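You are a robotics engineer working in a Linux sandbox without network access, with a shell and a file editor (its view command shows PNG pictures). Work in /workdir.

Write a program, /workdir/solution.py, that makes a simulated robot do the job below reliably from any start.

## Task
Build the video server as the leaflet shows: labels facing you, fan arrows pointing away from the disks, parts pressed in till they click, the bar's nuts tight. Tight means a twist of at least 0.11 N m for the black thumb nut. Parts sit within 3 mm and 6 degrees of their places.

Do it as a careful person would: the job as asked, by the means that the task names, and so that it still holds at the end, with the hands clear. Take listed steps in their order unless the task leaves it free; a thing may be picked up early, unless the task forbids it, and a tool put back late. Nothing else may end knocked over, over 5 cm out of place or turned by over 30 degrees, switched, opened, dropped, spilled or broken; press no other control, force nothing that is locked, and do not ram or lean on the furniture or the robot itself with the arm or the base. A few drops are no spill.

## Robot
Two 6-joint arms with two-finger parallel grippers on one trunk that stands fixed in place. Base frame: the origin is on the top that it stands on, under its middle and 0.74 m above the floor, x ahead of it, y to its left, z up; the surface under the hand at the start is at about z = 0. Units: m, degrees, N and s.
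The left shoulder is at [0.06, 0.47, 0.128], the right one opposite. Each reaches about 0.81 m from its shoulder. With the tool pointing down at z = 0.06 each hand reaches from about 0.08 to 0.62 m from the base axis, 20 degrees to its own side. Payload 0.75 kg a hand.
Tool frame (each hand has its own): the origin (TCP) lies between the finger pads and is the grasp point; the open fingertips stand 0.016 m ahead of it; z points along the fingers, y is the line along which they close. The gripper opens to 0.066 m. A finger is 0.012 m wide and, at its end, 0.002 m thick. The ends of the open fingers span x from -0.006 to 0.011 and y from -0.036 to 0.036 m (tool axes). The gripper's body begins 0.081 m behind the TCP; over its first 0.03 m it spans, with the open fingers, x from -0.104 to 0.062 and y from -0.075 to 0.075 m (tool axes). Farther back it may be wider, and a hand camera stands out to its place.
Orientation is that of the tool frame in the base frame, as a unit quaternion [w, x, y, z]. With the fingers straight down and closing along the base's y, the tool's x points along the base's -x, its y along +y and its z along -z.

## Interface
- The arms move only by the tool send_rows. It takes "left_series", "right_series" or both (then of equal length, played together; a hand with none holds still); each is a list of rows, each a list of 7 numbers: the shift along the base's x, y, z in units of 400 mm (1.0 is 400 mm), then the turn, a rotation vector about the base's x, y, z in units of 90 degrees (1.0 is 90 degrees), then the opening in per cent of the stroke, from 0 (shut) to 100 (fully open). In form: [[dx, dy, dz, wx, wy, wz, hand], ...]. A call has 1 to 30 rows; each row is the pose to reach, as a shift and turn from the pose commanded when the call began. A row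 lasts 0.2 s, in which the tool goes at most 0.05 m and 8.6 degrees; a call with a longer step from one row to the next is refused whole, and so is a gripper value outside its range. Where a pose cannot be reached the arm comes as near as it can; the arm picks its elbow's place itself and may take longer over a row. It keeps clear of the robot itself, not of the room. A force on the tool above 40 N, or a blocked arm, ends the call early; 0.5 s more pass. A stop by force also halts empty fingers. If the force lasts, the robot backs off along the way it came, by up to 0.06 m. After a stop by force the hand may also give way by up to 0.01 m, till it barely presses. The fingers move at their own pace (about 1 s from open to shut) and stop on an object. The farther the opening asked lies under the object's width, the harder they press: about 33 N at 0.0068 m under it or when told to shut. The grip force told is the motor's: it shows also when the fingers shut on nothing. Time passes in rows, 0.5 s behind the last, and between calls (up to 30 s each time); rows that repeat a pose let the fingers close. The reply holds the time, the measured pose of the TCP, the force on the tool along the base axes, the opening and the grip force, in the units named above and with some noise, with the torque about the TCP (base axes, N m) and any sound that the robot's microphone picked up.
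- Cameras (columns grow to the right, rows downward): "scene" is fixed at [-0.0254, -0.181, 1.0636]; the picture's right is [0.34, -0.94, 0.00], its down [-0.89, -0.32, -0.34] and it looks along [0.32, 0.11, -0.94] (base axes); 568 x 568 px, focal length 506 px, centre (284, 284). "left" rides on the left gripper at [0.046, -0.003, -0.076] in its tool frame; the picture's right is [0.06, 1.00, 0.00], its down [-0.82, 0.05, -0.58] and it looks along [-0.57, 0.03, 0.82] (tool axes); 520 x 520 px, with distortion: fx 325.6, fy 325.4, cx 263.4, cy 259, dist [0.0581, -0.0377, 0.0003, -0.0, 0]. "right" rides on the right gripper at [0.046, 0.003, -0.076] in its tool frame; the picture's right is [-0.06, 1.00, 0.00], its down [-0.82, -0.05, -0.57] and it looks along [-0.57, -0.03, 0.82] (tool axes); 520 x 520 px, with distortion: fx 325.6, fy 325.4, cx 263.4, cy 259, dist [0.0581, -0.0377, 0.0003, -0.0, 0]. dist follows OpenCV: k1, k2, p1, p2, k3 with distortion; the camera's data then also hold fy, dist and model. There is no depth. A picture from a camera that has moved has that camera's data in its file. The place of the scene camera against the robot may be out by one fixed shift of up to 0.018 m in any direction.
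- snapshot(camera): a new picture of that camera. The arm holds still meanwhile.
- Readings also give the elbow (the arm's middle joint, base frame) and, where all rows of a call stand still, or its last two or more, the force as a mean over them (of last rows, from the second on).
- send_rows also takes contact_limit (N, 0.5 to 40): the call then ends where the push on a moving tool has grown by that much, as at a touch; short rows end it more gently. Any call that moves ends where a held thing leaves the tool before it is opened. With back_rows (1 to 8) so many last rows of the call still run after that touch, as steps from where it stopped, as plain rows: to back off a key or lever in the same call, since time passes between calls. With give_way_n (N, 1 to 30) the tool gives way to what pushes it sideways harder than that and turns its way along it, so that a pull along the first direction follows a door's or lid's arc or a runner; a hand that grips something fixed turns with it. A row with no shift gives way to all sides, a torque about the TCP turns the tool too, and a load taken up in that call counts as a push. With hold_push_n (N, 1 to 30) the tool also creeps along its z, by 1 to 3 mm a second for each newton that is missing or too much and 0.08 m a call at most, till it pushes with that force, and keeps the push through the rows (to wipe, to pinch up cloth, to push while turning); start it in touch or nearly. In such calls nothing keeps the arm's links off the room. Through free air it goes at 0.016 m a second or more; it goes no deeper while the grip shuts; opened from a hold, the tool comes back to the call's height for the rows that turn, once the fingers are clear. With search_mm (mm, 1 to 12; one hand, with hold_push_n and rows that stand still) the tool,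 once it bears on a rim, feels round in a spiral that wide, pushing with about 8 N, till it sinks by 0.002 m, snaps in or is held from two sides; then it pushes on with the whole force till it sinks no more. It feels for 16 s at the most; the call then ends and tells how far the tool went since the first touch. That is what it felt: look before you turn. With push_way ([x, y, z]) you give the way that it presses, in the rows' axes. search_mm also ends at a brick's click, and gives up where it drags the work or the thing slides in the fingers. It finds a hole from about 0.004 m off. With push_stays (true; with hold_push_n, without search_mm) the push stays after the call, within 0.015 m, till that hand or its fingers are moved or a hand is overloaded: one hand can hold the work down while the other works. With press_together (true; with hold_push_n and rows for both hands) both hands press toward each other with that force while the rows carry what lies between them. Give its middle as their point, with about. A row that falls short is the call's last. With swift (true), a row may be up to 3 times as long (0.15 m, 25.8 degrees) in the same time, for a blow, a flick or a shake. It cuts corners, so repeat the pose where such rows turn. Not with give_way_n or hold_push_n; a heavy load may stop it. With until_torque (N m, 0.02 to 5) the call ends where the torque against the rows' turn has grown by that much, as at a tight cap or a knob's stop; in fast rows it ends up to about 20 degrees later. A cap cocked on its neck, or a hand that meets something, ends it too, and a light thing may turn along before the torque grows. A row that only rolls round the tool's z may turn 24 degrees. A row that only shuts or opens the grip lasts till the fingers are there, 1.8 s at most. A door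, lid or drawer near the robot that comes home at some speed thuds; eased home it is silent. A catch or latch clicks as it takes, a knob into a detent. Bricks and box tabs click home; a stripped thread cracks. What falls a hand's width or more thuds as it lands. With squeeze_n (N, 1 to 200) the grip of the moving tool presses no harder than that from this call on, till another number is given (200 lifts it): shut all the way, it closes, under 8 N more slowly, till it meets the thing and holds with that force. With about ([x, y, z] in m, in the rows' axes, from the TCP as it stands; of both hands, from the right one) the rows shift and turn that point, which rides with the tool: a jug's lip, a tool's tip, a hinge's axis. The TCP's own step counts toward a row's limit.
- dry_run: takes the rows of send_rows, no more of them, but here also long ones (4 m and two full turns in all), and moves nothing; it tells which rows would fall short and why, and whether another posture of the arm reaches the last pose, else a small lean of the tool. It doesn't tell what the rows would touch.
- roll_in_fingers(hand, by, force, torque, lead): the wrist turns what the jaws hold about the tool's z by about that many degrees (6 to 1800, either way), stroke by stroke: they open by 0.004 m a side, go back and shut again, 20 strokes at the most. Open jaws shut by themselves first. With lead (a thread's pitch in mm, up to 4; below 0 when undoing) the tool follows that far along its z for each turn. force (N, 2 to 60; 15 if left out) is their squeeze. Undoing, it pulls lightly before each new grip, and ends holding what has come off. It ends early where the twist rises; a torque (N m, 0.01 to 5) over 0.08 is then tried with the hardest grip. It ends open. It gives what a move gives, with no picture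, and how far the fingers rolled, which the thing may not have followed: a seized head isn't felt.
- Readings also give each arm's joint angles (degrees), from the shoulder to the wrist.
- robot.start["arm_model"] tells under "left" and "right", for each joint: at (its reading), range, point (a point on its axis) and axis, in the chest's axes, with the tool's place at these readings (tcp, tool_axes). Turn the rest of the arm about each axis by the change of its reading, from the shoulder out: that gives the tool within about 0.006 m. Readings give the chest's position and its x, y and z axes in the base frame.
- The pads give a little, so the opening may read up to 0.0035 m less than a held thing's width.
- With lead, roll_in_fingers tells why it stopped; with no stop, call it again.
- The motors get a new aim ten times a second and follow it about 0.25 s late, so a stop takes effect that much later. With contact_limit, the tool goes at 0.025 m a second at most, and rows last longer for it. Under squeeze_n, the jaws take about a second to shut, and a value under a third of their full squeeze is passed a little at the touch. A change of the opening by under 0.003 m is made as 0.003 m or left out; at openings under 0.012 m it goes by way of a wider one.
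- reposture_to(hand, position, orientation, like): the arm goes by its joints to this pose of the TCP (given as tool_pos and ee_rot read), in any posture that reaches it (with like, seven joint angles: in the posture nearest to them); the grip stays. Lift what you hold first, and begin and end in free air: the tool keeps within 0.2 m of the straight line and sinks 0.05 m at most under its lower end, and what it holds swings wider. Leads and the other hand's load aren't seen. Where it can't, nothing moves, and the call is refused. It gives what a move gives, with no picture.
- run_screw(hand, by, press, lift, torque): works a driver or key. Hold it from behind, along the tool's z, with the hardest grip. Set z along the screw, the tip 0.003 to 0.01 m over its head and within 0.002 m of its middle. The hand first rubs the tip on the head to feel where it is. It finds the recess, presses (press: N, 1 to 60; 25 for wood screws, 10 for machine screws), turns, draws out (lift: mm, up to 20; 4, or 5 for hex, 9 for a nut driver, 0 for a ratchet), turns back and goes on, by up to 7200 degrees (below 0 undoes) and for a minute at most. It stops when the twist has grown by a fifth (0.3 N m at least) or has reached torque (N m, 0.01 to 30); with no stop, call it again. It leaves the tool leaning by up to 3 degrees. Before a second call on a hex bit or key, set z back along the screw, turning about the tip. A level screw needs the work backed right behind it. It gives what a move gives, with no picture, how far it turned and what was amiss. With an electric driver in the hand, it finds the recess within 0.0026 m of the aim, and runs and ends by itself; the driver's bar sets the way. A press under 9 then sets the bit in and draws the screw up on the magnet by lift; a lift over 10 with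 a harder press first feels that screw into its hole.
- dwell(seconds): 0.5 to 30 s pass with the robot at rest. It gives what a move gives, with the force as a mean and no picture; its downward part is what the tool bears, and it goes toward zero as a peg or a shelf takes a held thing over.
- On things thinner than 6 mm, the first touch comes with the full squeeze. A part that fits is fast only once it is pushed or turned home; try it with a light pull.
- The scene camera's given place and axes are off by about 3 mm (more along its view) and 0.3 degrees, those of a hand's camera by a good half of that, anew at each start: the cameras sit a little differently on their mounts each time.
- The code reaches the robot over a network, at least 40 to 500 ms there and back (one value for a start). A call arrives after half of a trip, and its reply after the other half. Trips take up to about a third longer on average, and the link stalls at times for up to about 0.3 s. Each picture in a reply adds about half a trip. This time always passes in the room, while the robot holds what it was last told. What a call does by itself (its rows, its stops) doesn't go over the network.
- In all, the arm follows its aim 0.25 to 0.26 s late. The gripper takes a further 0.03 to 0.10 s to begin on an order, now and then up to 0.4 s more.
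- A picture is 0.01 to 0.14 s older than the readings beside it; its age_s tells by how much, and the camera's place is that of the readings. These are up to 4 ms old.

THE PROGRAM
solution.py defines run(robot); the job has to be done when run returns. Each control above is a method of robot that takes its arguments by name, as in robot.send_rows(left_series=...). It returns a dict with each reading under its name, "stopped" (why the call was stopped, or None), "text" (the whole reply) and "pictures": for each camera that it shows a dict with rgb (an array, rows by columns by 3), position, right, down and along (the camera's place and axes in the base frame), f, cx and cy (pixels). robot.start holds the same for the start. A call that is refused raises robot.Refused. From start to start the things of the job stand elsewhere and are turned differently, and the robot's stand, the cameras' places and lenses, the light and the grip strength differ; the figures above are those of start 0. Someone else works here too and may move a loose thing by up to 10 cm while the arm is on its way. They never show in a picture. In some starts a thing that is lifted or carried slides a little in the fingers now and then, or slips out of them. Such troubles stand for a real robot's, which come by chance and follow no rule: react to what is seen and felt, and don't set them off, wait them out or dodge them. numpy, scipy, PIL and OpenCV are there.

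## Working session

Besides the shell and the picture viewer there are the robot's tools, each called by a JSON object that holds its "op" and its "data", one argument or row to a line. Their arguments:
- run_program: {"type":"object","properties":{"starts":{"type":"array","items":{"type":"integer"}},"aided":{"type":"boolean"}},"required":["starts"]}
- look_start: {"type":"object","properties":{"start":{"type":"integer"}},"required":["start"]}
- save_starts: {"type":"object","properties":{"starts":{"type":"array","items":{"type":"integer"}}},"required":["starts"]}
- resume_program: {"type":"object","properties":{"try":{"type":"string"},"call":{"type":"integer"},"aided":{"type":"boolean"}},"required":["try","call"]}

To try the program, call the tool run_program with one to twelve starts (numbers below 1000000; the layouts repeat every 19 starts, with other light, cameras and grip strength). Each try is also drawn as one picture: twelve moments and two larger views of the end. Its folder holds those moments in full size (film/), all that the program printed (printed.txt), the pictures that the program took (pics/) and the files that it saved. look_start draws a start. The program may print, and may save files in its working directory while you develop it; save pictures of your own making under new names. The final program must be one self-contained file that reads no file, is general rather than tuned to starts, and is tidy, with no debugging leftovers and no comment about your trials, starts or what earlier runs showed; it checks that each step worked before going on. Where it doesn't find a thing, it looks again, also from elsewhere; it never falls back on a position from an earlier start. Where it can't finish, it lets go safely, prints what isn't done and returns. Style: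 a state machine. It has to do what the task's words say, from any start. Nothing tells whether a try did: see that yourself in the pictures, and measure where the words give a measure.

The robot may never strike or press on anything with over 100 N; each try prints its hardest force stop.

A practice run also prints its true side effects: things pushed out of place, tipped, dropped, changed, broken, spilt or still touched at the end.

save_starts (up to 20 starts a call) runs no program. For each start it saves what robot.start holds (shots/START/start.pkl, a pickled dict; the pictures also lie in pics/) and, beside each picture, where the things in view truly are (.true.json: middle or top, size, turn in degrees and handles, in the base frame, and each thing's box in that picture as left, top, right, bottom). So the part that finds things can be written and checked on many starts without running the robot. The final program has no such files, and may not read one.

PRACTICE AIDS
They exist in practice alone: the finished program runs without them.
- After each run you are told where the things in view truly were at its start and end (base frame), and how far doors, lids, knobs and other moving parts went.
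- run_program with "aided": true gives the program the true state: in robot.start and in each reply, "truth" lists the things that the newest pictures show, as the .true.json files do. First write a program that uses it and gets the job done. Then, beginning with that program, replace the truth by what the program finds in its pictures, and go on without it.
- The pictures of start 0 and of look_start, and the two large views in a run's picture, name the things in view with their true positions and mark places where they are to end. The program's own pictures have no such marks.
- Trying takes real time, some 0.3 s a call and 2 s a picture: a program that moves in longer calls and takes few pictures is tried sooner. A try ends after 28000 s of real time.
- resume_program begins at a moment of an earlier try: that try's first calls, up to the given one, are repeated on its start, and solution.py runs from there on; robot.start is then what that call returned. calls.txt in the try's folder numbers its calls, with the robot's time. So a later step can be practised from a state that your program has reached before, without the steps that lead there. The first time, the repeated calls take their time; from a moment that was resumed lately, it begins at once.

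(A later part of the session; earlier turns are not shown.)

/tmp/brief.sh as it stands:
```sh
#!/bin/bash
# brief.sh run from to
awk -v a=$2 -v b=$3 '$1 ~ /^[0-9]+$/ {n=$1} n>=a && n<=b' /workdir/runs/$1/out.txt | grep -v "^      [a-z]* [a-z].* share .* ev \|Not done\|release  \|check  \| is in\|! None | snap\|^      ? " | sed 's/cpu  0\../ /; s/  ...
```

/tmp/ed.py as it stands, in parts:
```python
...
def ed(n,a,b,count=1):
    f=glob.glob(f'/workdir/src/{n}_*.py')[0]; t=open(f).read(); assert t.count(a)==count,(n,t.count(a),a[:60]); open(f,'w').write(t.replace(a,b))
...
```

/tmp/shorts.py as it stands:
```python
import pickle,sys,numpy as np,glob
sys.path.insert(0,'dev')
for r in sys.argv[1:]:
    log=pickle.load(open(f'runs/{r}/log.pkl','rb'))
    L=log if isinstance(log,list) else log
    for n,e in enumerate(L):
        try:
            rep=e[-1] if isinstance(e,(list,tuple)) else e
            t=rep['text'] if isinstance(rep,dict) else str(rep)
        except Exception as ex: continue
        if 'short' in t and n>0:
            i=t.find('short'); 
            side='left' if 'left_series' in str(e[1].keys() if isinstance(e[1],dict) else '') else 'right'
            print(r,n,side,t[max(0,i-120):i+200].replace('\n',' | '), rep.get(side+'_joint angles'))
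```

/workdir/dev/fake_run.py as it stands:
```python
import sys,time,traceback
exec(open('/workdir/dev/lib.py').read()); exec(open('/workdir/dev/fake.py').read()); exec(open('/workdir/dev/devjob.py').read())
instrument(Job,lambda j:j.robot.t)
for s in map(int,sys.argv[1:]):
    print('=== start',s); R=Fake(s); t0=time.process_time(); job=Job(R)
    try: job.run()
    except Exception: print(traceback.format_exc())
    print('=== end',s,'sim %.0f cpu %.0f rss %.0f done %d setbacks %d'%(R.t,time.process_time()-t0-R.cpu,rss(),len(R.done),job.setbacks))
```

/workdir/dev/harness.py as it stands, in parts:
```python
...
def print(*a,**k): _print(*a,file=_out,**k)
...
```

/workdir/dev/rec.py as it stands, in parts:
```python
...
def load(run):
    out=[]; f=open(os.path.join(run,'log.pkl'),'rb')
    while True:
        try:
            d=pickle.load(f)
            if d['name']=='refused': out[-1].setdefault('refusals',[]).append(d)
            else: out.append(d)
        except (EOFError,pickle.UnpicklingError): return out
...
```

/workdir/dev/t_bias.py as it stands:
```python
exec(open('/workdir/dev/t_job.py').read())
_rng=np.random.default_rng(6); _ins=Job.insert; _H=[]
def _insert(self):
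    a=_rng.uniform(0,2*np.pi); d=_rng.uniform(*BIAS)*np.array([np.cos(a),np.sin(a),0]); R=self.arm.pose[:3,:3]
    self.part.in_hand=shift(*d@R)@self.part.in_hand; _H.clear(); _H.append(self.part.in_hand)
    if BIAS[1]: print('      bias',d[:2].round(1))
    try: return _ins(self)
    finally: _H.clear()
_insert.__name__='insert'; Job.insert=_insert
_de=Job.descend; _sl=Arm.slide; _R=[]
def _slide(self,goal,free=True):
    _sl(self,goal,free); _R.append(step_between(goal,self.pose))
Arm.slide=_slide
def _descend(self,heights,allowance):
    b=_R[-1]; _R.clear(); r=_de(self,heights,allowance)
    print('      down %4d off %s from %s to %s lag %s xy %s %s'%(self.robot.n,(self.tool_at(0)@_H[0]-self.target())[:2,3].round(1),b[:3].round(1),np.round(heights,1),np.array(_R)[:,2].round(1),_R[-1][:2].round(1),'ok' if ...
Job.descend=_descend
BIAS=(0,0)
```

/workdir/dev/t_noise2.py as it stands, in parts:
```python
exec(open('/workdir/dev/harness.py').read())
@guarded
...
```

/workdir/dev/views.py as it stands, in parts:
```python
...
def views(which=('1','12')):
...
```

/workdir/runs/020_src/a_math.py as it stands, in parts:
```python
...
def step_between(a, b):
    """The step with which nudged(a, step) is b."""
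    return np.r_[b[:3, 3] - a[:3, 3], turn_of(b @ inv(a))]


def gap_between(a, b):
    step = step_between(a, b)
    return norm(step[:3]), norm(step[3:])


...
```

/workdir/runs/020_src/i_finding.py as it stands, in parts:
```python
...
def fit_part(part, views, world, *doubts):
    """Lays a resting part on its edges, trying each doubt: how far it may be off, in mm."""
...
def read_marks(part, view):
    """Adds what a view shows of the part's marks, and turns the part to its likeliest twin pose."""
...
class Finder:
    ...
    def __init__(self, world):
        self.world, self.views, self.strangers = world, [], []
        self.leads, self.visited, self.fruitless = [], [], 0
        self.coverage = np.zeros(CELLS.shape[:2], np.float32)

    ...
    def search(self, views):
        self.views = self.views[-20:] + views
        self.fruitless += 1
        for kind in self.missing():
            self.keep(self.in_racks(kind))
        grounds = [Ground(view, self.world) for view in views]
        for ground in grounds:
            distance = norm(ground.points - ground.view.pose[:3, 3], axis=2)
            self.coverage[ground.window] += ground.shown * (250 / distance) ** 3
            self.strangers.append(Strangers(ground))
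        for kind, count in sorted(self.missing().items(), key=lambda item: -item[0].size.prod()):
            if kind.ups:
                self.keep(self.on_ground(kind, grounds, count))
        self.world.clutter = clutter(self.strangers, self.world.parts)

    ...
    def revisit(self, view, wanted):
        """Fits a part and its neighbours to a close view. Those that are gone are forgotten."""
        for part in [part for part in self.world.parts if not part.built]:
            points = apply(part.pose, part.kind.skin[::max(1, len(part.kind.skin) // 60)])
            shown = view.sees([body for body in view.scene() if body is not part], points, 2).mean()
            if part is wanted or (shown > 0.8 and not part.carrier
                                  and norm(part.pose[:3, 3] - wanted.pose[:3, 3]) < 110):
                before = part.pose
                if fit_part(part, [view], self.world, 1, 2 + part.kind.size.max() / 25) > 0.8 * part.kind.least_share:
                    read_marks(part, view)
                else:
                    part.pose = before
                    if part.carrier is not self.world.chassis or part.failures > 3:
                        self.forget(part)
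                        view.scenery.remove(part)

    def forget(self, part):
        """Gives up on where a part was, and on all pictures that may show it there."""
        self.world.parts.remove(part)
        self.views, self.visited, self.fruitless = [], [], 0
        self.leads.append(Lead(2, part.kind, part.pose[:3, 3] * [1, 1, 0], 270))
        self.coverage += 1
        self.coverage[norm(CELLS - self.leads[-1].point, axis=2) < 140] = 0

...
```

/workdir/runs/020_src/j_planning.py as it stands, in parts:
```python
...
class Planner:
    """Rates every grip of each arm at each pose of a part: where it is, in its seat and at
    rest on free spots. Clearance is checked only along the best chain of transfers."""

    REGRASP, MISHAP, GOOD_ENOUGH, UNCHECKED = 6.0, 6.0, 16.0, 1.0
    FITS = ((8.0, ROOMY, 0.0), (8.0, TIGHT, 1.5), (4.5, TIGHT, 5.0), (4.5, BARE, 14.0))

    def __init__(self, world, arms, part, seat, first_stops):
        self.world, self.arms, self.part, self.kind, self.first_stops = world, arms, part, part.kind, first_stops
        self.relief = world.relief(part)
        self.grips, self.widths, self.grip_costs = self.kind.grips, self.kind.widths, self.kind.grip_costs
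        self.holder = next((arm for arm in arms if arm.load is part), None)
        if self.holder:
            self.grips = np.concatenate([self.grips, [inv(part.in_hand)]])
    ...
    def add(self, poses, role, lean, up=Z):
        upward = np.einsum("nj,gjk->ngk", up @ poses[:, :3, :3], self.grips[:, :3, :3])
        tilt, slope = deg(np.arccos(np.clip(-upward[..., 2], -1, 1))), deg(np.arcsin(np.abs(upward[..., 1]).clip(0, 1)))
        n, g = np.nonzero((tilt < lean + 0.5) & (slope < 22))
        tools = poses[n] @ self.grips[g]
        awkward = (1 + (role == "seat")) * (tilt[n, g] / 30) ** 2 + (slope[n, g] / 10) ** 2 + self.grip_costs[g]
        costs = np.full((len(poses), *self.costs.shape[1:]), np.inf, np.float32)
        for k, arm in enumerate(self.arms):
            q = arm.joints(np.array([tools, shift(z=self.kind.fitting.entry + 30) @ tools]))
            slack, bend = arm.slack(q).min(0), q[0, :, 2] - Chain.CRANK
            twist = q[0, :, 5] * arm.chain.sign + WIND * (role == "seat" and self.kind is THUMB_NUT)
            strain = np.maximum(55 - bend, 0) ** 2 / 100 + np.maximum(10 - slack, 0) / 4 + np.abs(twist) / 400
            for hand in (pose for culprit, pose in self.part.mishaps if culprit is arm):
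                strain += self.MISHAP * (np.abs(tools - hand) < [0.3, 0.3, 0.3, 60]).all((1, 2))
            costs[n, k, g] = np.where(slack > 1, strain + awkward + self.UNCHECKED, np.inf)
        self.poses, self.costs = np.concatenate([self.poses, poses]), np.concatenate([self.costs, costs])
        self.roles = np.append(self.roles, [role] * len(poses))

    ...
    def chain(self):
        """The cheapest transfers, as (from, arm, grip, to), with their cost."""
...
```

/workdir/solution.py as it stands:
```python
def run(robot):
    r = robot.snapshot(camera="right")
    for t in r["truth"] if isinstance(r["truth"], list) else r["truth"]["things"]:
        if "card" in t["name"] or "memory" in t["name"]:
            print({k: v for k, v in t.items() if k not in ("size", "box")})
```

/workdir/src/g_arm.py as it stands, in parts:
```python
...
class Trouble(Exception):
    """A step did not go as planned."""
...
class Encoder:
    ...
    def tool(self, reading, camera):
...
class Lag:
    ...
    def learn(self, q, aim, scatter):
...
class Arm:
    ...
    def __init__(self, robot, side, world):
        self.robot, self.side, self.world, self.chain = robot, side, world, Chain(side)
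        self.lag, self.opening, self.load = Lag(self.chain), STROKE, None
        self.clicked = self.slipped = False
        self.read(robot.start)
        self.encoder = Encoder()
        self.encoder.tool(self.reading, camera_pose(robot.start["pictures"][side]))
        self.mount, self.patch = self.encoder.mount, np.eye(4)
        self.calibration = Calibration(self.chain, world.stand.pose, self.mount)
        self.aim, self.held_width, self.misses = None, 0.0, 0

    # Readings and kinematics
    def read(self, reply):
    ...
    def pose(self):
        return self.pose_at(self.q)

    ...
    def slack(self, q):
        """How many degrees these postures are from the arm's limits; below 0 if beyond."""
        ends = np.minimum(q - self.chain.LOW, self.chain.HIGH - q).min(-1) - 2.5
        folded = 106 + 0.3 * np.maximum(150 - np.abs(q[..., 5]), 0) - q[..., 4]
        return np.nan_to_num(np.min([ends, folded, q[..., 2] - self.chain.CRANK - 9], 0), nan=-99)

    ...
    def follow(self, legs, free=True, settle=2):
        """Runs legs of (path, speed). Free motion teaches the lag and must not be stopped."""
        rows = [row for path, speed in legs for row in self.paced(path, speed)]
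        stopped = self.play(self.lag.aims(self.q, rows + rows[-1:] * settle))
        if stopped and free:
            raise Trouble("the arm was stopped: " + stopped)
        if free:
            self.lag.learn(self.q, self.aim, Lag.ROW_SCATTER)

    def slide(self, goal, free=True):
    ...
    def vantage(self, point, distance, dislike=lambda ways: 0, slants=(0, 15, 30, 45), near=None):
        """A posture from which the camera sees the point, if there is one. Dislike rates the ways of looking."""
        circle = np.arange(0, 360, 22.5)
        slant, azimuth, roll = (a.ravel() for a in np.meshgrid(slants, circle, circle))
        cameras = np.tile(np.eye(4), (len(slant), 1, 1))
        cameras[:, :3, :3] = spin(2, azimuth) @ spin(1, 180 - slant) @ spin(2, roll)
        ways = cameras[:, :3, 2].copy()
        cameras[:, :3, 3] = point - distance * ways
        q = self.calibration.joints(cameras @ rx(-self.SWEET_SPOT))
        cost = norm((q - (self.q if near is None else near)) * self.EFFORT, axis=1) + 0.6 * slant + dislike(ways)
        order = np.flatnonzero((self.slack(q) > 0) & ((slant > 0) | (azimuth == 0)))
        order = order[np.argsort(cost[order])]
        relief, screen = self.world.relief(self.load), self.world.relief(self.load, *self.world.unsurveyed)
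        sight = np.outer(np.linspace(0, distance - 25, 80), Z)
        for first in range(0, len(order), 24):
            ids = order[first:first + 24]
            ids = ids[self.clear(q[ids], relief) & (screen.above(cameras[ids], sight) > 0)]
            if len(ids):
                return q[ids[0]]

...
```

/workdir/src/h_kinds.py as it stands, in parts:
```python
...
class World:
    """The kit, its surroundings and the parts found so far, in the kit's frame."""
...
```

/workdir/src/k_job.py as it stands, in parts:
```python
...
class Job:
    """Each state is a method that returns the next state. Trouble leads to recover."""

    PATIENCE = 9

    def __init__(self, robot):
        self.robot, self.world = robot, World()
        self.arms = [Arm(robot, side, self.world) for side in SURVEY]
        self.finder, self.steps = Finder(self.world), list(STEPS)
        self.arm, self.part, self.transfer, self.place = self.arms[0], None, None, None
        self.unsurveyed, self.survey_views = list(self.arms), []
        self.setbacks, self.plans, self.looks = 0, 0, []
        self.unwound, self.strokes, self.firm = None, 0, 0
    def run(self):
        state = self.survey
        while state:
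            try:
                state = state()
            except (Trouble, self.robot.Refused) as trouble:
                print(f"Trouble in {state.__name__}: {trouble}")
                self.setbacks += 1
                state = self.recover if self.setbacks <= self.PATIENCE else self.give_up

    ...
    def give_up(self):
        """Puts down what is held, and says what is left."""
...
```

```bash
cd /workdir; cat /tmp/ed.py; cat > /tmp/e1.py <<'E'
exec(open('/tmp/ed.py').read())
ed('i','''                before = part.pose
                if fit_part(part, [view], self.world, 1, 2 + part.kind.size.max() / 25) > 0.8 * part.kind.least_share:
                    read_marks(part, view)
                else:
                    part.pose = before
                    if part.carrier is not self.world.chassis or part.failures > 3:
                        self.forget(part)
                        view.scenery.remove(part)
''','''                if not self.refit(part, view) and (part.carrier is not self.world.chassis or part.failures > 3):
                    self.forget(part)
                    view.scenery.remove(part)

    def refit(self, part, view):
        """Whether a part is still about where it was. One that has turned up there again is doubted less."""
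        before, evidence = part.pose, part.evidence.copy()
        returns = sum(norm(place - before[:3, 3]) < 12 for place in self.vacated) * (part.failures < 2)
        least = 0.8 * part.kind.least_share * 0.7 ** returns
        if fit_part(part, [view], self.world, 1, 2 + part.kind.size.max() / 25) > 0.6 * least:
            fitted = part.pose
            read_marks(part, view)
            if gap_between(fitted, part.pose)[1] > 1:
                fit_part(part, [view], self.world, 1)
        if part.share < least:
            part.pose, part.evidence = before, evidence
        return part.share >= least
''')
ed('i','''        self.world.parts.remove(part)
        self.views, self.visited''','''        self.world.parts.remove(part)
        self.vacated.append(part.pose[:3, 3])
        self.views, self.visited''')
ed('i','''        self.leads, self.visited, self.fruitless = [], [], 0
''','''        self.leads, self.visited, self.vacated, self.fruitless = [], [], [], 0
''')
ed('i','''        self.views = self.views[-20:] + views
''','''        self.views, self.strangers, self.leads = self.views[-20:] + views, self.strangers[-60:], self.leads[-400:]
''')
ed('j','''        awkward = (1 + (role == "seat")) * (tilt[n, g] / 30) ** 2 + (slope[n, g] / 10) ** 2 + self.grip_costs[g]
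''','''        awkward = (tilt[n, g] / 30) ** 2 + (slope[n, g] / 10) ** 2 + self.grip_costs[g]
        if role == "seat":
            awkward += (tilt[n, g] / 30) ** 2 + 30 * np.maximum(0.55 + upward[n, g] @ self.LINE_OF_SIGHT, 0)
''')
ed('j','''    FITS = (''','''    LINE_OF_SIGHT = np.array([-0.57, 0, 0.82])
    FITS = (''')
ed('g','''        if stopped and free:
            raise Trouble("the arm was stopped: " + stopped)
        if free:
            self.lag.learn(self.q, self.aim, Lag.ROW_SCATTER)''','''        if stopped and free:
            self.barred.append(rows[-1])
            raise Trouble("the arm was stopped: " + stopped)
        if free:
            self.lag.learn(self.q, self.aim, Lag.ROW_SCATTER)''')
ed('g','''        self.aim, self.held_width, self.misses = None, 0.0, 0
''','''        self.aim, self.held_width, self.misses, self.barred = None, 0.0, 0, []
''')
ed('g','''        order = np.flatnonzero((self.slack(q) > 0) & ((slant > 0) | (azimuth == 0)))
''','''        cost += sum(200 * (norm((q - barred) * self.EFFORT, axis=1) < 30) for barred in self.barred)
        order = np.flatnonzero((self.slack(q) > 0) & ((slant > 0) | (azimuth == 0)))
''')
ed('k','''        state = self.survey
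        while state:
            try:
                state = state()
''','''        state, turns = self.survey, 0
        while state:
            turns += 1
            try:
                state = state() if turns < self.STAMINA else self.give_up()
''')
ed('k','''    PATIENCE = 9
''','''    PATIENCE, STAMINA = 9, 1500
''')
E
python /tmp/e1.py; cat /tmp/fs.sh; echo "exec(open('/workdir/dev/t_bias.py').read())" > solution.py; (time /tmp/fs.sh "0" "3") 2>&1 | tail -20
```

```text
import glob
def ed(n,a,b,count=1):
    f=glob.glob(f'/workdir/src/{n}_*.py')[0]; t=open(f).read(); assert t.count(a)==count,(n,t.count(a),a[:60]); open(f,'w').write(t.replace(a,b))
def between(n,a,z,b):
    """replace from a up to (not including) z"""
    f=glob.glob(f'/workdir/src/{n}_*.py')[0]; t=open(f).read(); assert t.count(a)==1,(n,t.count(a),a[:60]); i=t.index(a); j=t.index(z,i+len(a)) if z else len(t); open(f,'w').write(t[:i]+b+t[j:])
#!/bin/bash
# summary of fake runs
cd /workdir; python -W error::RuntimeWarning dev/fake_run.py $1 > /tmp/f1.txt 2>&1 & python -W error::RuntimeWarning dev/fake_run.py $2 > /tmp/f2.txt 2>&1; wait
cat /tmp/f1.txt /tmp/f2.txt | grep -a "=== end\|Trouble\|Error\|File \|in something\|joint limit\|NOT\|not found\|moved" | cut -c1-170 | uniq -c
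      1 === end 0 sim 900 cpu 27 rss 362 done 16 setbacks 0
      1    FAKE: hand in something by 1.0 at [-234.  107.   16.]
      1 === end 3 sim 896 cpu 26 rss 365 done 16 setbacks 0

real	0m41.914s
user	1m20.138s
sys	0m1.320s
```

```bash
cd /workdir; (time python /tmp/refind.py 018s32 019s51 020s72) 2>&1 | tail -50 | cut -c1-170; cp -r src runs/023_src
```

```text
018s32 L 13 cpu 11.6 [] [('push pin', 1, ['0.77', '0.65', '0.57', '0.56', '*0.55', '0.54', '0.52'])]
019s51 L 13 cpu 12.4 [] [('push pin', 1, ['*1.00', '*0.66', '*0.56', '0.56', '0.55', '0.48', '0.48'])]
020s72 L 15 cpu 11.0 [] []

real	0m35.989s
user	0m46.923s
sys	0m0.719s
```

{"op": "run_program", "data": {
  "starts": [81,84,85,74]
}}

```text
start 81: the program ran to its end; ended at 511 s after 369 calls; force stops 0; side effects: none; picture: runs/023_start81/film.png
truly, at the start (base frame, m): disk clamp bar middle [0.295, 0.235, 0.02], turned -90.0 degrees; heat sink middle [0.415, -0.175, 0.022], turned -90.0 degrees; red disk drive middle [0.28, 0.335, 0.046], turned -90.0 degrees; yellow disk drive middle [0.37, 0.335, 0.046], turned -90.0 degrees; green disk drive middle [0.235, 0.335, 0.046], turned -90.0 degrees; blue disk drive middle [0.325, 0.335, 0.046], turned -90.0 degrees; black thumb nut middle [0.493, 0.331, 0.006], turned 143.0 degrees; case fan middle [0.322, -0.383, 0.017], turned -90.0 degrees; push pin middle [0.419, -0.028, 0.015], turned -98.0 degrees; black thumb nut middle [0.529, 0.29, 0.006], turned -83.0 degrees; case fan middle [0.537, -0.253, 0.013], turned -99.0 degrees; memory module middle [0.23, -0.275, 0.023], turned -90.0 degrees; memory module middle [0.272, -0.275, 0.023], turned -90.0 degrees; camera power card middle [0.317, -0.28, 0.034],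 turned -90.0 degrees; power module middle [0.074, -0.323, 0.013], turned -2.0 degrees; video server chassis middle [0.285, 0.033, 0.058], turned -90.0 degrees
truly, at the end (base frame, m): disk clamp bar middle [0.295, 0.235, 0.02], turned -90.0 degrees; red disk drive middle [0.28, 0.335, 0.046], turned -90.0 degrees; yellow disk drive middle [0.369, 0.335, 0.046], turned -90.0 degrees; green disk drive middle [0.235, 0.335, 0.046], turned -90.0 degrees; blue disk drive middle [0.325, 0.335, 0.046], turned -90.0 degrees; black thumb nut middle [0.493, 0.331, 0.006], turned 143.0 degrees; case fan middle [0.322, -0.383, 0.017], turned -90.0 degrees; black thumb nut middle [0.529, 0.29, 0.006], turned -83.0 degrees; power module middle [0.074, -0.323, 0.013], turned -2.0 degrees; yellow cloth middle [0.288, 0.497, 0.019], its own corners [[0.176, 0.512, 0.005], [0.217, 0.485, 0.001], [0.35, 0.438, 0.001], [0.343, 0.596, 0.002]], 23% lying open; green cloth middle [0.453, 0.495, 0.018], its own corners [[0.503, 0.59, 0.001], [0.489, 0.463, 0.003], [0.507, 0.392, 0.001], [0.382, 0.554, 0.001]], 30% lying open; video server kit board middle [0.305, 0.03, 0.017], turned -90.0 degrees; video server chassis middle [0.285, 0.032, 0.058], turned -90.0 degrees
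left 10 setbacks 10 cpu 29 rss 292

start 84: the program ran to its end; ended at 621 s after 509 calls; force stops 1, the hardest at 40 N; side effects: nvr memory0 is still touched; picture: runs/023_start84/film.png
truly, at the start (base frame, m): disk clamp bar middle [0.345, 0.235, 0.02], turned -90.0 degrees; heat sink middle [0.463, -0.208, 0.022], turned -111.0 degrees; red disk drive middle [0.33, 0.335, 0.046], turned -90.0 degrees; yellow disk drive middle [0.42, 0.335, 0.046], turned -90.0 degrees; green disk drive middle [0.285, 0.335, 0.046], turned -90.0 degrees; blue disk drive middle [0.375, 0.335, 0.046], turned -90.0 degrees; black thumb nut middle [0.499, 0.178, 0.014], turned 93.0 degrees; case fan middle [0.28, -0.175, 0.038], turned -90.0 degrees; black thumb nut middle [0.629, 0.241, 0.006], turned 6.0 degrees; case fan middle [0.223, -0.343, 0.021], turned -124.0 degrees; push pin middle [0.09, -0.162, 0.007], turned 175.0 degrees; memory module middle [0.28, -0.275, 0.023], turned -90.0 degrees; memory module middle [0.322, -0.275, 0.023], turned -90.0 degrees; camera power card middle [0.367, -0.28, 0.034], turned -90.0 degrees; power module middle [0.32, -0.379, 0.013], turned 7.0 degrees; video server chassis middle [0.335, 0.033, 0.058], turned -90.0 degrees
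truly, at the end (base frame, m): disk clamp bar middle [0.344, 0.235, 0.02], turned -90.0 degrees; heat sink middle [0.264, -0.06, 0.034], turned -92.0 degrees; red disk drive middle [0.329, 0.335, 0.047], turned -90.0 degrees; yellow disk drive middle [0.418, 0.335, 0.047], turned -90.0 degrees; green disk drive middle [0.284, 0.335, 0.046], turned -90.0 degrees; blue disk drive middle [0.374, 0.335, 0.047], turned -90.0 degrees; black thumb nut middle [0.498, 0.179, 0.015], turned 93.0 degrees; case fan middle [0.28, -0.175, 0.038], turned -90.0 degrees; push pin middle [0.265, -0.025, 0.03], turned 69.0 degrees; black thumb nut middle [0.629, 0.241, 0.006], turned 6.0 degrees; case fan middle [0.223, -0.343, 0.021], turned -177.0 degrees; push pin middle [0.262, -0.097, 0.03], turned -122.0 degrees; memory module middle [0.282, -0.26, 0.075], turned -90.0 degrees; memory module middle [0.311, -0.062, 0.034], turned -92.0 degrees; camera power card middle [0.367, -0.28, 0.034], turned -90.0 degrees; power module middle [0.32, -0.379, 0.013], turned 7.0 degrees
left 12 setbacks 5 cpu 27 rss 262
EXC ~~~~~~~~~~~^^
  File "/workdir/src/k_job.py", line 82, in holder
    return {"seat": self.world.chassis, "rack": self.world.tray}.get(self.transfer.role)
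                                                                     ^^^^^^^^^^^^^^^^^^
AttributeError: 'NoneType' object has no attribute 'role'

start 85: the program ran to its end; ended at 1100 s after 789 calls; force stops 0; side effects: none; picture: runs/023_start85/film.png
truly, at the start (base frame, m): disk clamp bar middle [0.345, 0.135, 0.02], turned -90.0 degrees; heat sink middle [0.481, -0.261, 0.022], turned -73.0 degrees; red disk drive middle [0.33, 0.235, 0.046], turned -90.0 degrees; yellow disk drive middle [0.42, 0.235, 0.046], turned -90.0 degrees; green disk drive middle [0.285, 0.235, 0.046], turned -90.0 degrees; blue disk drive middle [0.375, 0.235, 0.046], turned -90.0 degrees; black thumb nut middle [0.48, 0.24, 0.014], turned -10.0 degrees; case fan middle [0.247, -0.44, 0.021], turned -105.0 degrees; push pin middle [0.42, -0.391, 0.015], turned -137.0 degrees; black thumb nut middle [0.588, 0.238, 0.006], turned -80.0 degrees; case fan middle [0.366, -0.51, 0.013], turned 150.0 degrees; push pin middle [0.504, -0.386, 0.015], turned 106.0 degrees; memory module middle [0.28, -0.375, 0.023], turned -90.0 degrees; memory module middle [0.322, -0.375, 0.023], turned -90.0 degrees; camera power card middle [0.367, -0.38, 0.034], turned -90.0 degrees; power module middle [0.474, -0.081, 0.021], turned -89.0 degrees
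truly, at the end (base frame, m): disk clamp bar middle [0.334, 0.015, 0.096], turned -90.0 degrees; heat sink middle [0.271, -0.159, 0.034], turned -89.0 degrees; red disk drive middle [0.281, 0.014, 0.055], turned -90.0 degrees; yellow disk drive middle [0.317, 0.014, 0.055], turned -90.0 degrees; green disk drive middle [0.353, 0.015, 0.055], turned -90.0 degrees; blue disk drive middle [0.389, 0.015, 0.055], turned -90.0 degrees; black thumb nut middle [0.251, 0.014, 0.105], turned 81.0 degrees; case fan middle [0.377, -0.075, 0.045], turned -90.0 degrees; push pin middle [0.271, -0.196, 0.03], turned -53.0 degrees; black thumb nut middle [0.419, 0.015, 0.105], turned 150.0 degrees; case fan middle [0.293, -0.076, 0.045], turned -90.0 degrees; push pin middle [0.271, -0.124, 0.03], turned 134.0 degrees; memory module middle [0.347, -0.16, 0.033], turned -90.0 degrees; memory module middle [0.319, -0.16, 0.033], turned -90.0 degrees; camera power card middle [0.377, -0.159, 0.044], turned -90.0 degrees; power module middle [0.412, -0.159, 0.04], turned -90.0 degrees
left 0 setbacks 0 cpu 41 rss 355

start 74: the program ran to its end; ended at 988 s after 772 calls; force stops 0; side effects: none; picture: runs/023_start74/film.png
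truly, at the start (base frame, m): disk clamp bar middle [0.295, 0.235, 0.02], turned -90.0 degrees; heat sink middle [0.414, -0.175, 0.022], turned -90.0 degrees; red disk drive middle [0.28, 0.335, 0.046], turned -90.0 degrees; yellow disk drive middle [0.369, 0.335, 0.046], turned -90.0 degrees; green disk drive middle [0.235, 0.335, 0.046], turned -90.0 degrees; blue disk drive middle [0.325, 0.335, 0.046], turned -90.0 degrees; black thumb nut middle [0.413, 0.196, 0.014], turned 43.0 degrees; case fan middle [0.23, -0.175, 0.038], turned -90.0 degrees; black thumb nut middle [0.567, 0.276, 0.006], turned 58.0 degrees; case fan middle [0.509, -0.385, 0.013], turned -82.0 degrees; memory module middle [0.23, -0.275, 0.023], turned -90.0 degrees; memory module middle [0.272, -0.275, 0.023], turned -90.0 degrees; camera power card middle [0.317, -0.28, 0.034], turned -90.0 degrees; power module middle [0.523, -0.245, 0.013], turned 51.0 degrees; video server chassis middle [0.285, 0.033, 0.058], turned -90.0 degrees; video server kit board middle [0.305, 0.03, 0.017], turned -90.0 degrees
truly, at the end (base frame, m): disk clamp bar middle [0.284, 0.114, 0.096], turned -90.0 degrees; heat sink middle [0.221, -0.06, 0.034], turned -90.0 degrees; red disk drive middle [0.23, 0.114, 0.055], turned -90.0 degrees; yellow disk drive middle [0.266, 0.114, 0.055], turned -90.0 degrees; green disk drive middle [0.302, 0.114, 0.055], turned -90.0 degrees; blue disk drive middle [0.338, 0.114, 0.055], turned -90.0 degrees; black thumb nut middle [0.2, 0.114, 0.105], turned 55.0 degrees; case fan middle [0.327, 0.024, 0.045], turned -90.0 degrees; black thumb nut middle [0.368, 0.114, 0.105], turned -143.0 degrees; case fan middle [0.243, 0.024, 0.045], turned -90.0 degrees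; memory module middle [0.296, -0.06, 0.033], turned -90.0 degrees; memory module middle [0.269, -0.06, 0.033], turned -90.0 degrees; camera power card middle [0.326, -0.06, 0.044], turned -90.0 degrees; power module middle [0.362, -0.059, 0.041], turned -90.0 degrees; yellow cloth middle [0.288, 0.497, 0.019], its own corners [[0.176, 0.512, 0.005], [0.217, 0.485, 0.001], [0.35, 0.438, 0.001], [0.343, 0.596, 0.002]], 23% lying open; green cloth middle [0.453, 0.495, 0.018], its own corners [[0.503, 0.59, 0.001], [0.489, 0.463, 0.002], [0.507, 0.391, 0.001], [0.382, 0.554, 0.001]], 30% lying open
left 0 setbacks 0 cpu 39 rss 292
```

```bash
cd /workdir; for s in 81 84 85 74; do echo == $s; awk '$1 ~ /^[0-9]+$/ {n=$1} /Trouble|not found/ {print n,$0}' runs/023_start$s/out.txt | cut -c1-150 | head -24; done; /tmp/brief.sh 023_start81 270 345 170 | head -50
```

```text
== 81
309 Trouble in grasp: it found no way there; nothing moved
314 Trouble in approach: the arm was stopped: fell short
322 Trouble in grasp: it found no way there; nothing moved
325 Trouble in examine: the arm was stopped: fell short
335 Trouble in grasp: it found no way there; nothing moved
340 Trouble in approach: the arm was stopped: fell short
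345 Trouble in approach: the arm was stopped: fell short
354 Trouble in grasp: it found no way there; nothing moved
357 Trouble in examine: the arm was stopped: stopped in row 8 (right hand): the arm was blocked (arm near the robot's body); the commanded pose is now
364 Trouble in approach: the arm was stopped: fell short
== 84
225 Trouble in check: the memory module has not clicked
286 Trouble in check: the memory module has not clicked
360 Trouble in check: the memory module has not clicked
504 Trouble in insert: the arm was stopped: stopped (right hand): the force on the tool passed its limit at 40 N (the readings are from after the stop
507 Trouble in plan: no grip takes the memory module to its seat
== 85
== 74
473 Trouble in carry: the arm was stopped: stopped in row 6 (left hand): the held thing left the tool; the commanded pose is now the measured one
 275 367.8 r insert height 7.3 miss [ 0.3 0.3 0. 0.1 -0.3 0. ] c False F [1.3, 1.6, 8.6]
 276 370.1 r press height 1.7 miss [-0.7 0.4 -0. -0.2 -0.1 0. ] c True F [1.0, 2.1, 12.2]
 281 377.0 r plan camera power card right w2 ->seat [ 42. -90. 44.] cost 0.2 tilt 1/0 q [[35, 3, 121, 2, 58, -54], [56, 31, 76, 2, 74, -34]]
 283 380.1 r approach camera power card [ 32.3 -310.1 34.4] up [ 0. -0.01 1. ] share 0.57 ev [15. 0.]
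 288 385.9 r grasp width 0.1 miss [-0.1 -0.3 -1.3 0. -0. -0. ]
 290 391.7 r carry share 0.77 in hand [ 0.3 -0.1 -2. 0.1 -0.2 -0. ] ev [15. 0.]
 down 297 off [0. 0.] from [-0.3 -0.1 0.2] to [15.6 13.4 11.1] lag [-1. -0.1 1.3] xy [ 0.2 -0.2] ok
 down 298 off [0. 0.] from [ 0.2 -0.2 1.3] to [4.7] lag [3.6] xy [ 0.6 -0.4] ok
 298 399.5 r insert height 8.3 miss [ 0.6 -0.4 0. 0.1 -0.1 -0. ] c False F [0.9, 1.9, 8.2]
 299 401.9 r press height 1.7 miss [-0.5 -0.2 -0. -0.1 -0.1 0.1] c True F [-1.0, -0.4, 12.5]
 304 407.9 r plan power module right w46 ->spot [-240. -200. 46.] cost 25.4 tilt 45/45 q [[38, 3, 147, 31, 72, -159], [61, 6, 132, 51, 67, 46]]
 307 415.2 r approach power module [-210.6 -353.1 14. ] up [ 1. 0. -0.] share 1.00 ev [ 0. -91. -45. -154.]
 309 417.1 r grasp width 53.8 miss [-0.5 -0.2 47.7 -0.3 -0. 0.3]
Trouble in grasp: it found no way there; nothing moved
 311 420.2 r recover 
 313 424.9 r examine power module [-211.7 -352.5 12.7] up [1. 0.01 0. ] share 0.87 ev [ 19. -118. -45. -203.]
 313 424.9 r plan power module right w46 ->spot [-240. 140. 46.] cost 28.5 tilt 52/38 q [[134, 7, 150, -33, 73, 162], [86, 38, 74, 21, 36, 149]]
 ! None | None | ["right hand out of reach, approached as far as the arm can: row 5 (row 5: the arm would meet the robot's body; short by 0"]
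 314 427.4 r approach power module [-211.7 -352.5 12.7] up [1. 0.01 0. ] share 0.87 ev [ 19. -118. -45. -203.]
Trouble in approach: the arm was stopped: fell short
 316 429.5 r recover 
 318 431.5 r examine power module [-211.7 -352.5 12.8] up [1. 0.01 0. ] share 0.88 ev [ 40. -141. -45. -253.]
 318 431.5 r plan power module right w46 ->spot [-240. 140. 46.] cost 28.5 tilt 52/38 q [[134, 7, 150, -33, 73, 162], [87, 38, 74, 21, 36, 149]]
 321 442.0 r approach power module [-210.8 -353.1 13.3] up [ 1. -0. 0.01] share 0.82 ev [ 40. -191. -45. -303.]
 322 443.3 r grasp width 53.8 miss [ 0.5 -0.1 97.8 0.1 0.4 0.4]
Trouble in grasp: it found no way there; nothing moved
 324 445.7 r recover 
 ! None | None | ["right hand out of reach, approached as far as the arm can: row 8 (row 8: the arm would meet the robot's body; short by 0"]
 325 448.0 r examine power module [-210.8 -353.1 13.3] up [ 1. -0. 0.01] share 0.82 ev [ 40. -191. -45. -303.]
Trouble in examine: the arm was stopped: fell short
 327 450.1 r recover 
 329 452.5 r examine power module [-210.9 -353.2 13.7] up [ 1. -0. -0.] share 1.00 ev [ 40. -228. -45. -351.]
 329 452.5 r plan power module right w46 ->spot [-240. -200. 46.] cost 26.9 tilt 37/53 q [[41, -3, 150, 30, 67, 25], [58, 9, 131, 56, 72, -140]]
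 331 457.3 r approach power module [-210.9 -353.4 14. ] up [1. 0. 0.] share 1.00 ev [ 40. -286. -45. -392.]
 335 461.5 r grasp width 53.8 miss [-1.5 -0.7 49.1 0.1 -0.1 0.4]
Trouble in grasp: it found no way there; nothing moved
 337 464.4 r recover 
 339 468.2 r examine power module [-211.7 -352.4 12.7] up [1. 0.01 0. ] share 0.89 ev [ 61. -312. -45. -441.]
 339 468.2 r plan power module right w46 ->spot [-240. 140. 46.] cost 28.5 tilt 52/38 q [[134, 7, 150, -33, 73, 162], [86, 38, 74, 21, 36, 149]]
 ! None | None | ["right hand out of reach, approached as far as the arm can: row 5 (row 5: the arm would meet the robot's body; short by 0"]
 340 470.7 r approach power module [-211.7 -352.4 12.7] up [1. 0.01 0. ] share 0.89 ev [ 61. -312. -45. -441.]
Trouble in approach: the arm was stopped: fell short
 342 472.9 r recover 
 344 474.9 r examine power module [-211.9 -352.4 12.6] up [1. 0.01 0. ] share 0.89 ev [ 81. -339. -45. -491.]
 344 474.9 r plan power module right w46 ->spot [-240. 140. 46.] cost 28.5 tilt 52/38 q [[134, 7, 150, -33, 73, 162], [86, 38, 74, 21, 36, 149]]
 ! None | None | ["right hand out of reach, approached as far as the arm can: row 5 (row 5: the arm would meet the robot's body; short by 0"]
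 345 477.4 r approach power module [-211.9 -352.4 12.6] up [1. 0.01 0. ] share 0.89 ev [ 81. -339. -45. -491.]
Trouble in approach: the arm was stopped: fell short
```

```bash
cd /workdir; grep -n "STAND\b\|STAND =" -A6 src/c_models.py | head -30; cat src/f_relief.py; python /tmp/shorts.py 023_start81 | cut -c1-600; python - <<'E'
import pickle
L=pickle.load(open('/workdir/runs/023_start81/log.pkl','rb')); print(type(L), type(L[314]), [type(x) for x in L[314]] if isinstance(L[314],(list,tuple)) else L[314].keys())
E
```

```text
149:STAND = Shape([], plain=[rod((0, 0), 100, (0, 110), UNKNOWN), rod((-10, 0), 55, (0, 500), UNKNOWN),
150-                         *(solid for y in (-470, 470) for solid in (
151-                             rod((60, y), 215, (0, 15), UNKNOWN), rod((60, y), 140, (0, 170), UNKNOWN)))])
152-
153-
154-# ----------------------------------------------------------------------------
155-# The hand, in the tool frame
# ----------------------------------------------------------------------------
# Keeping clear of things: a height map, and points on the hand's skin
# ----------------------------------------------------------------------------

BARE, TIGHT, ROOMY, NEAR, TRAVEL = range(5)


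def skin(solids, spacing):
    """Points on the edges and faces of some solids."""
    points = [Shape(solids, spacing).points]
    for solid in solids:
        low, high = solid.corners.min(0), solid.corners.max(0)
        axes = [np.linspace(a, b, int((b - a) / spacing) + 2) for a, b in zip(low, high)]
        grid = np.stack(np.meshgrid(*axes), -1).reshape(-1, 3)
        depth = (grid @ solid.planes[:, :3].T - solid.planes[:, 3]).max(1)
        points += [grid[(depth < 0.01) & (depth > -0.6 * spacing)], solid.corners]
    points = np.vstack(points)
    return points[np.unique(np.rint(points / (0.7 * spacing)), axis=0, return_index=True)[1]]


@functools.lru_cache(64)
def hand_skin(width):
    """Points on the hand, and how fine a clearance each is given: 0 at the fingertips."""
    fingers = finger_solids(width, BLACK)
    tips, rest = skin(fingers[::len(FINGER_SECTIONS) - 1], 2.8), skin(fingers, 7)
    corners = np.vstack([solid.corners for solid in fingers])
    groups = (np.vstack([tips[tips[:, 2] > -5], corners[corners[:, 2] > 0]]), rest[rest[:, 2] <= -5],
              np.vstack([skin(HAND_BODY, 16), *(solid.corners for solid in HAND_BODY)]))
    return np.vstack(groups).astype(np.float32), np.repeat(range(3), [len(g) for g in groups])


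class Relief:
    """The heights of some bodies on a millimetre grid, and the same grown sideways."""

    LOW, SIZE = np.array([-480, -720]), (1020, 1440)
    RADII = (0, 2, 4, 10, 20, 40)
    MAPS = np.array([[0, 1, 2], [1, 2, 3], [2, 3, 4], [2, 2, 3], [3, 3, 4]])
    HEADROOM = np.array([[0.3, 1.5, 5], [0.6, 2.5, 7], [0.6, 4, 12], [7, 7, 9], [10, 10, 16]], np.float32)

    def __init__(self, bodies, ground=None):
        self.heights = np.zeros(self.SIZE, np.uint8) if ground is None else ground.heights.copy()
        for body in bodies:
            for solid in body.shape.solids:
                self.draw(solid, body.pose)

    def draw(self, solid, pose):
        corners = apply(pose, solid.corners)
        flat = corners[:, :2] - self.LOW
        low = np.clip(np.rint(flat.min(0)), 0, self.SIZE).astype(int)
        high = np.clip(np.rint(flat.max(0)) + 1, 0, self.SIZE).astype(int)
        if corners[:, 2].max() < 0.5 or (high <= low).any():
            return
        mask = np.zeros(high - low, np.uint8)
        cv2.fillConvexPoly(mask, cv2.convexHull(np.rint((flat - low)[:, ::-1] * 8).astype(np.int32)), 1, shift=3)
        x, y = np.ogrid[low[0]:high[0], low[1]:high[1]]
        top = np.full(mask.shape, corners[:, 2].max(), np.float32)
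        for normal, offset in zip(solid.planes[:, :3] @ pose[:3, :3].T, solid.planes[:, 3]):
            if 0.3 < normal[2] < 0.9999:
                level = offset + normal @ pose[:3, 3] - normal[0] * (x + self.LOW[0]) - normal[1] * (y + self.LOW[1])
                top = np.minimum(top, level / normal[2])
        window = self.heights[low[0]:high[0], low[1]:high[1]]
        np.maximum(window, np.clip(np.rint(top), 0, 255).astype(np.uint8) * mask, out=window)

    def grown(self):
        kernels = [cv2.getStructuringElement(kind, (3, 3)) for kind in (cv2.MORPH_CROSS, cv2.MORPH_RECT)]
        maps, heights = [self.heights], self.heights
        for radius in range(1, self.RADII[-1] + 1):
            heights = cv2.dilate(heights, kernels[radius % 5 in (2, 4)])
            if radius in self.RADII:
                maps.append(heights)
        return np.array(maps).ravel()

    def height(self, x, y, maps=0):
        i = np.clip((x + (0.5 - float(self.LOW[0]))).astype(np.int32), 0, self.SIZE[0] - 1)
        j = np.clip((y + (0.5 - float(self.LOW[1]))).astype(np.int32), 0, self.SIZE[1] - 1)
        cells = self.grown if np.any(maps) else self.heights.ravel()
        return cells[i * self.SIZE[1] + j + np.int32(self.heights.size) * np.asarray(maps, np.int32)]

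    def above(self, poses, points, maps=0, headroom=0):
        """For each pose, how far the lowest of its points lies above the heights."""
        points = np.vstack([points.T, np.ones(len(points))]).astype(np.float32)
        poses, gaps = np.asarray(poses, np.float32).reshape(-1, 4, 4), [np.zeros(0)]
        for k in range(0, len(poses), 64):
            x, y, z = (poses[k:k + 64, axis] @ points for axis in range(3))
            heights = self.height(x, y, maps)
            gaps.append((z - headroom - np.where(heights == 255, np.float32(400), heights)).min(1))
        return np.concatenate(gaps)

    def admits(self, poses, width, ease):
        """Whether the hand is clear at each of these tool poses."""
        points, kinds = hand_skin(round(width))
        maps, headroom = self.MAPS[ease][kinds], self.HEADROOM[ease][kinds]
        free = self.above(poses, points[::9], maps[::9], headroom[::9]) > 0
        free[free] = self.above(poses[free], points, maps, headroom) > 0
        return free

Traceback (most recent call last):
  File "<stdin>", line 2, in <module>
KeyError: 314
```

View /workdir/runs/023_start81/film.png

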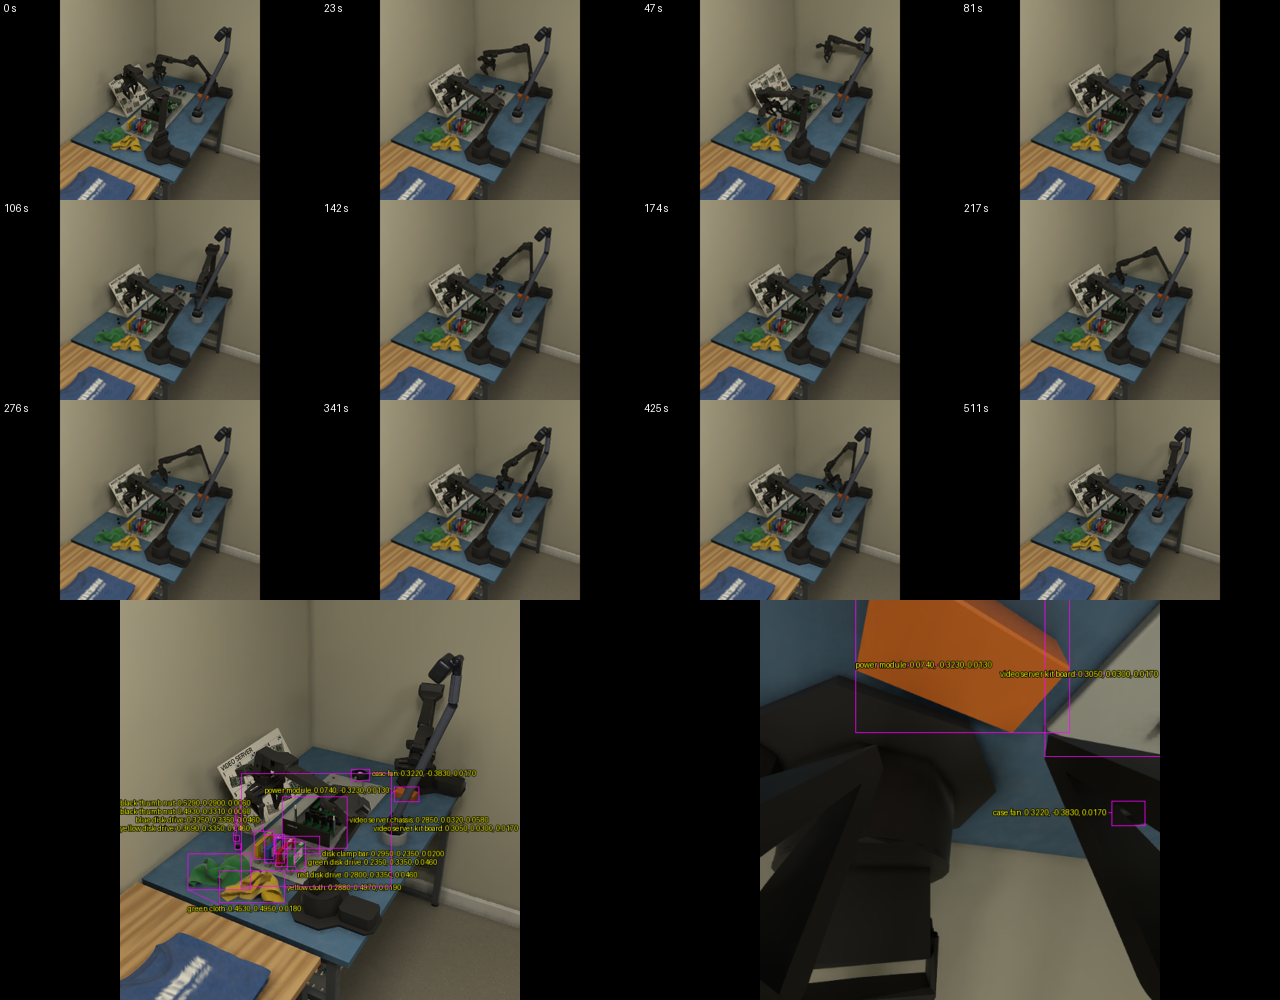

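```bash
cd /workdir; cat dev/lib.py | head -20; cat dev/rec.py; sed -n 153,193p src/c_models.py; cat > dev/t_dry.py <<'E'
exec(open('/workdir/dev/harness.py').read())
@guarded
def run(robot):
    w=World(); a=Arm(robot,'right',w)
    o=a.reading
    def rows(qs): return [[*(step_between(o,a.chain.tool(np.array(q,float)))/np.repeat([400,90],3)).tolist(),100.] for q in qs]
    for qs in ([[134, 7, 150, -33, 73, 162]],[[38, 3, 147, 31, 72, -159]],[[-7, -9, 150, 27, 55, -144]],[[11, -19, 155, 10, 43, 66]],[[60,0,120,0,60,0]],
        np.linspace([60,0,120,0,60,0],[150,7,150,0,40,0],30),np.linspace([40,0,120,0,60,0],[40,-20,170,0,70,0],30),np.linspace([90,0,100,0,60,0],[140,30,80,0,70,0],30)):
        t=time.time()
        try: r=robot.dry_run(right_series=rows(qs)); print(time.time()-t,list(r.keys()),r['text'])
        except robot.Refused as e: print('REF',e)
E
echo "exec(open('/workdir/dev/t_dry.py').read())" > solution.py
```

```text
import glob as _g
for _f in sorted(_g.glob('/workdir/src/*.py')): exec(compile(open(_f).read(),_f,'exec'))
np.set_printoptions(suppress=True,precision=2,linewidth=170)
def render(view,scene,step=1):
    u,v=np.meshgrid(np.arange(0,view.size[0],step),np.arange(0,view.size[1],step))
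    d,h,c=view.cast(scene,view.slopes(np.stack([u,v],-1).reshape(-1,2)))
    return np.nan_to_num(c.reshape(u.shape+(3,)),nan=60).clip(0,255).astype(np.uint8)
def overlay(view,scene,bodies=None,scale=2,crop=None,gamma=0.6,label=None):
    im=cv2.resize(view.rgb,None,fx=scale,fy=scale,interpolation=cv2.INTER_CUBIC); im=np.ascontiguousarray((255*(im/255.)**gamma).astype(np.uint8)[...,::-1])
    e=Edges(view,scene,scene if bodies is None else bodies,np.zeros(3),most=4000)
    if e.count:
        l=e.likeness_at(np.zeros((1,6)))[:,0]
        for p,a in zip(view.project(e.points),l): cv2.circle(im,tuple((((p+.5)*scale-.5)*8).astype(int)),7,(0,255,255) if a>0.55 else (0,0,255),-1,cv2.LINE_AA,3)
    if crop is not None:
        c,h=crop; c=view.project(np.array(c,float)); im=cv2.getRectSubPix(im,(int(2*h*scale),)*2,tuple(((c+.5)*scale-.5).tolist()))
    im=np.ascontiguousarray(im[::-1,::-1])
    if label: cv2.putText(im,str(label),(2,14),0,.5,(255,0,255))
    return im
def sheet(ims,cols,path='/workdir/v/a.png'):
    ims=list(ims)
import pickle,time,cv2,os,numpy as np
class Rec:
    """Wraps the robot and logs every call."""
    def __init__(s,robot):
        s.r=robot; s.Refused=robot.Refused; s.start=robot.start; s.n=0; s.note=None
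        s.f=open('log.pkl','wb'); s.save('start',{},robot.start,0)
    def save(s,name,k,r,dt):
        d=dict(r); d['pictures']={c:{a:b for a,b in p.items() if a!='rgb'} for c,p in r.get('pictures',{}).items()}
        for c,p in r.get('pictures',{}).items(): d['pictures'][c]['png']=cv2.imencode('.png',p['rgb'])[1]
        pickle.dump(dict(n=s.n,name=name,args=k,reply=d,dt=dt,note=s.note),s.f); s.f.flush()
    def __getattr__(s,name):
        def call(**k):
            t=time.time()
            try: r=getattr(s.r,name)(**k)
            except s.Refused as e:
                s.save('refused',k,dict(text=str(e)),0); raise
            if name!='dry_run': s.n+=1
            s.save(name,k,r,time.time()-t); return r
        return call
def load(run):
    out=[]; f=open(os.path.join(run,'log.pkl'),'rb')
    while True:
        try:
            d=pickle.load(f)
            if d['name']=='refused': out[-1].setdefault('refusals',[]).append(d)
            else: out.append(d)
        except (EOFError,pickle.UnpicklingError): return out
def rgb(p): return cv2.imdecode(p['png'],1)

# ----------------------------------------------------------------------------
# The hand, in the tool frame
# ----------------------------------------------------------------------------

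STROKE, TIP = 66.0, np.array([3.8, 0.0, 16.0])
FINGER_SECTIONS = ((16, -0.9, 8.5, -0.1, 0.5), (-20, -14.1, 20.4, 3.6, 18), (-40, -22, 27, 5.5, 24),
                   (-52, -25, 30, 6, 25), (-78, -22, 25, 6, 25))


def finger_solids(width, colour, grown=0.0):
    solids = []
    for side in (-1, 1):
        rings = [[(x, side * (width / 2 + y), z) for x, y in
                  ((low - grown, inner - grown), (high + grown, inner - grown),
                   (high + grown, outer + grown), (low - grown, outer + grown))]
                 for z, low, high, inner, outer in FINGER_SECTIONS]
        solids += [Solid(a, b, colour) for a, b in zip(rings, rings[1:])]
    return solids


@functools.lru_cache(32)
def finger_mask(width):
    """The fingers as something that hides what lies behind them."""
    return Shape([], plain=finger_solids(width, UNKNOWN, grown=0.5))


def fingertip_shape(width):
    """The fingers with edges to fit at their ends."""
    ends = finger_solids(width, BLACK)[::len(FINGER_SECTIONS) - 1]
    return Shape(ends, 1.0, finger_solids(width + 1, UNKNOWN)[1:len(FINGER_SECTIONS) - 1]
                 + finger_solids(width + 1, UNKNOWN)[len(FINGER_SECTIONS):])


HAND_BODY = [box((-21, 25), (-76, 76), (-101, -76), BLACK), box((25, 62), (-13, 13), (-95, -74), BLACK),
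             box((-40, 14), (-25, 25), (-140, -88), BLACK), box((-42, 40), (-35, 35), (-215, -135), BLACK),
             prism([(-110, -97), (-92, -97), (-40, -118), (-40, -136), (-78, -141), (-120, -122)],
                   (-25, 25), BLACK, axis=1)]
BACKDROP = Body(Shape([], plain=[box((-400, 400), (-400, 400), (60, 70), (170, 180, 185))]), np.eye(4))
```

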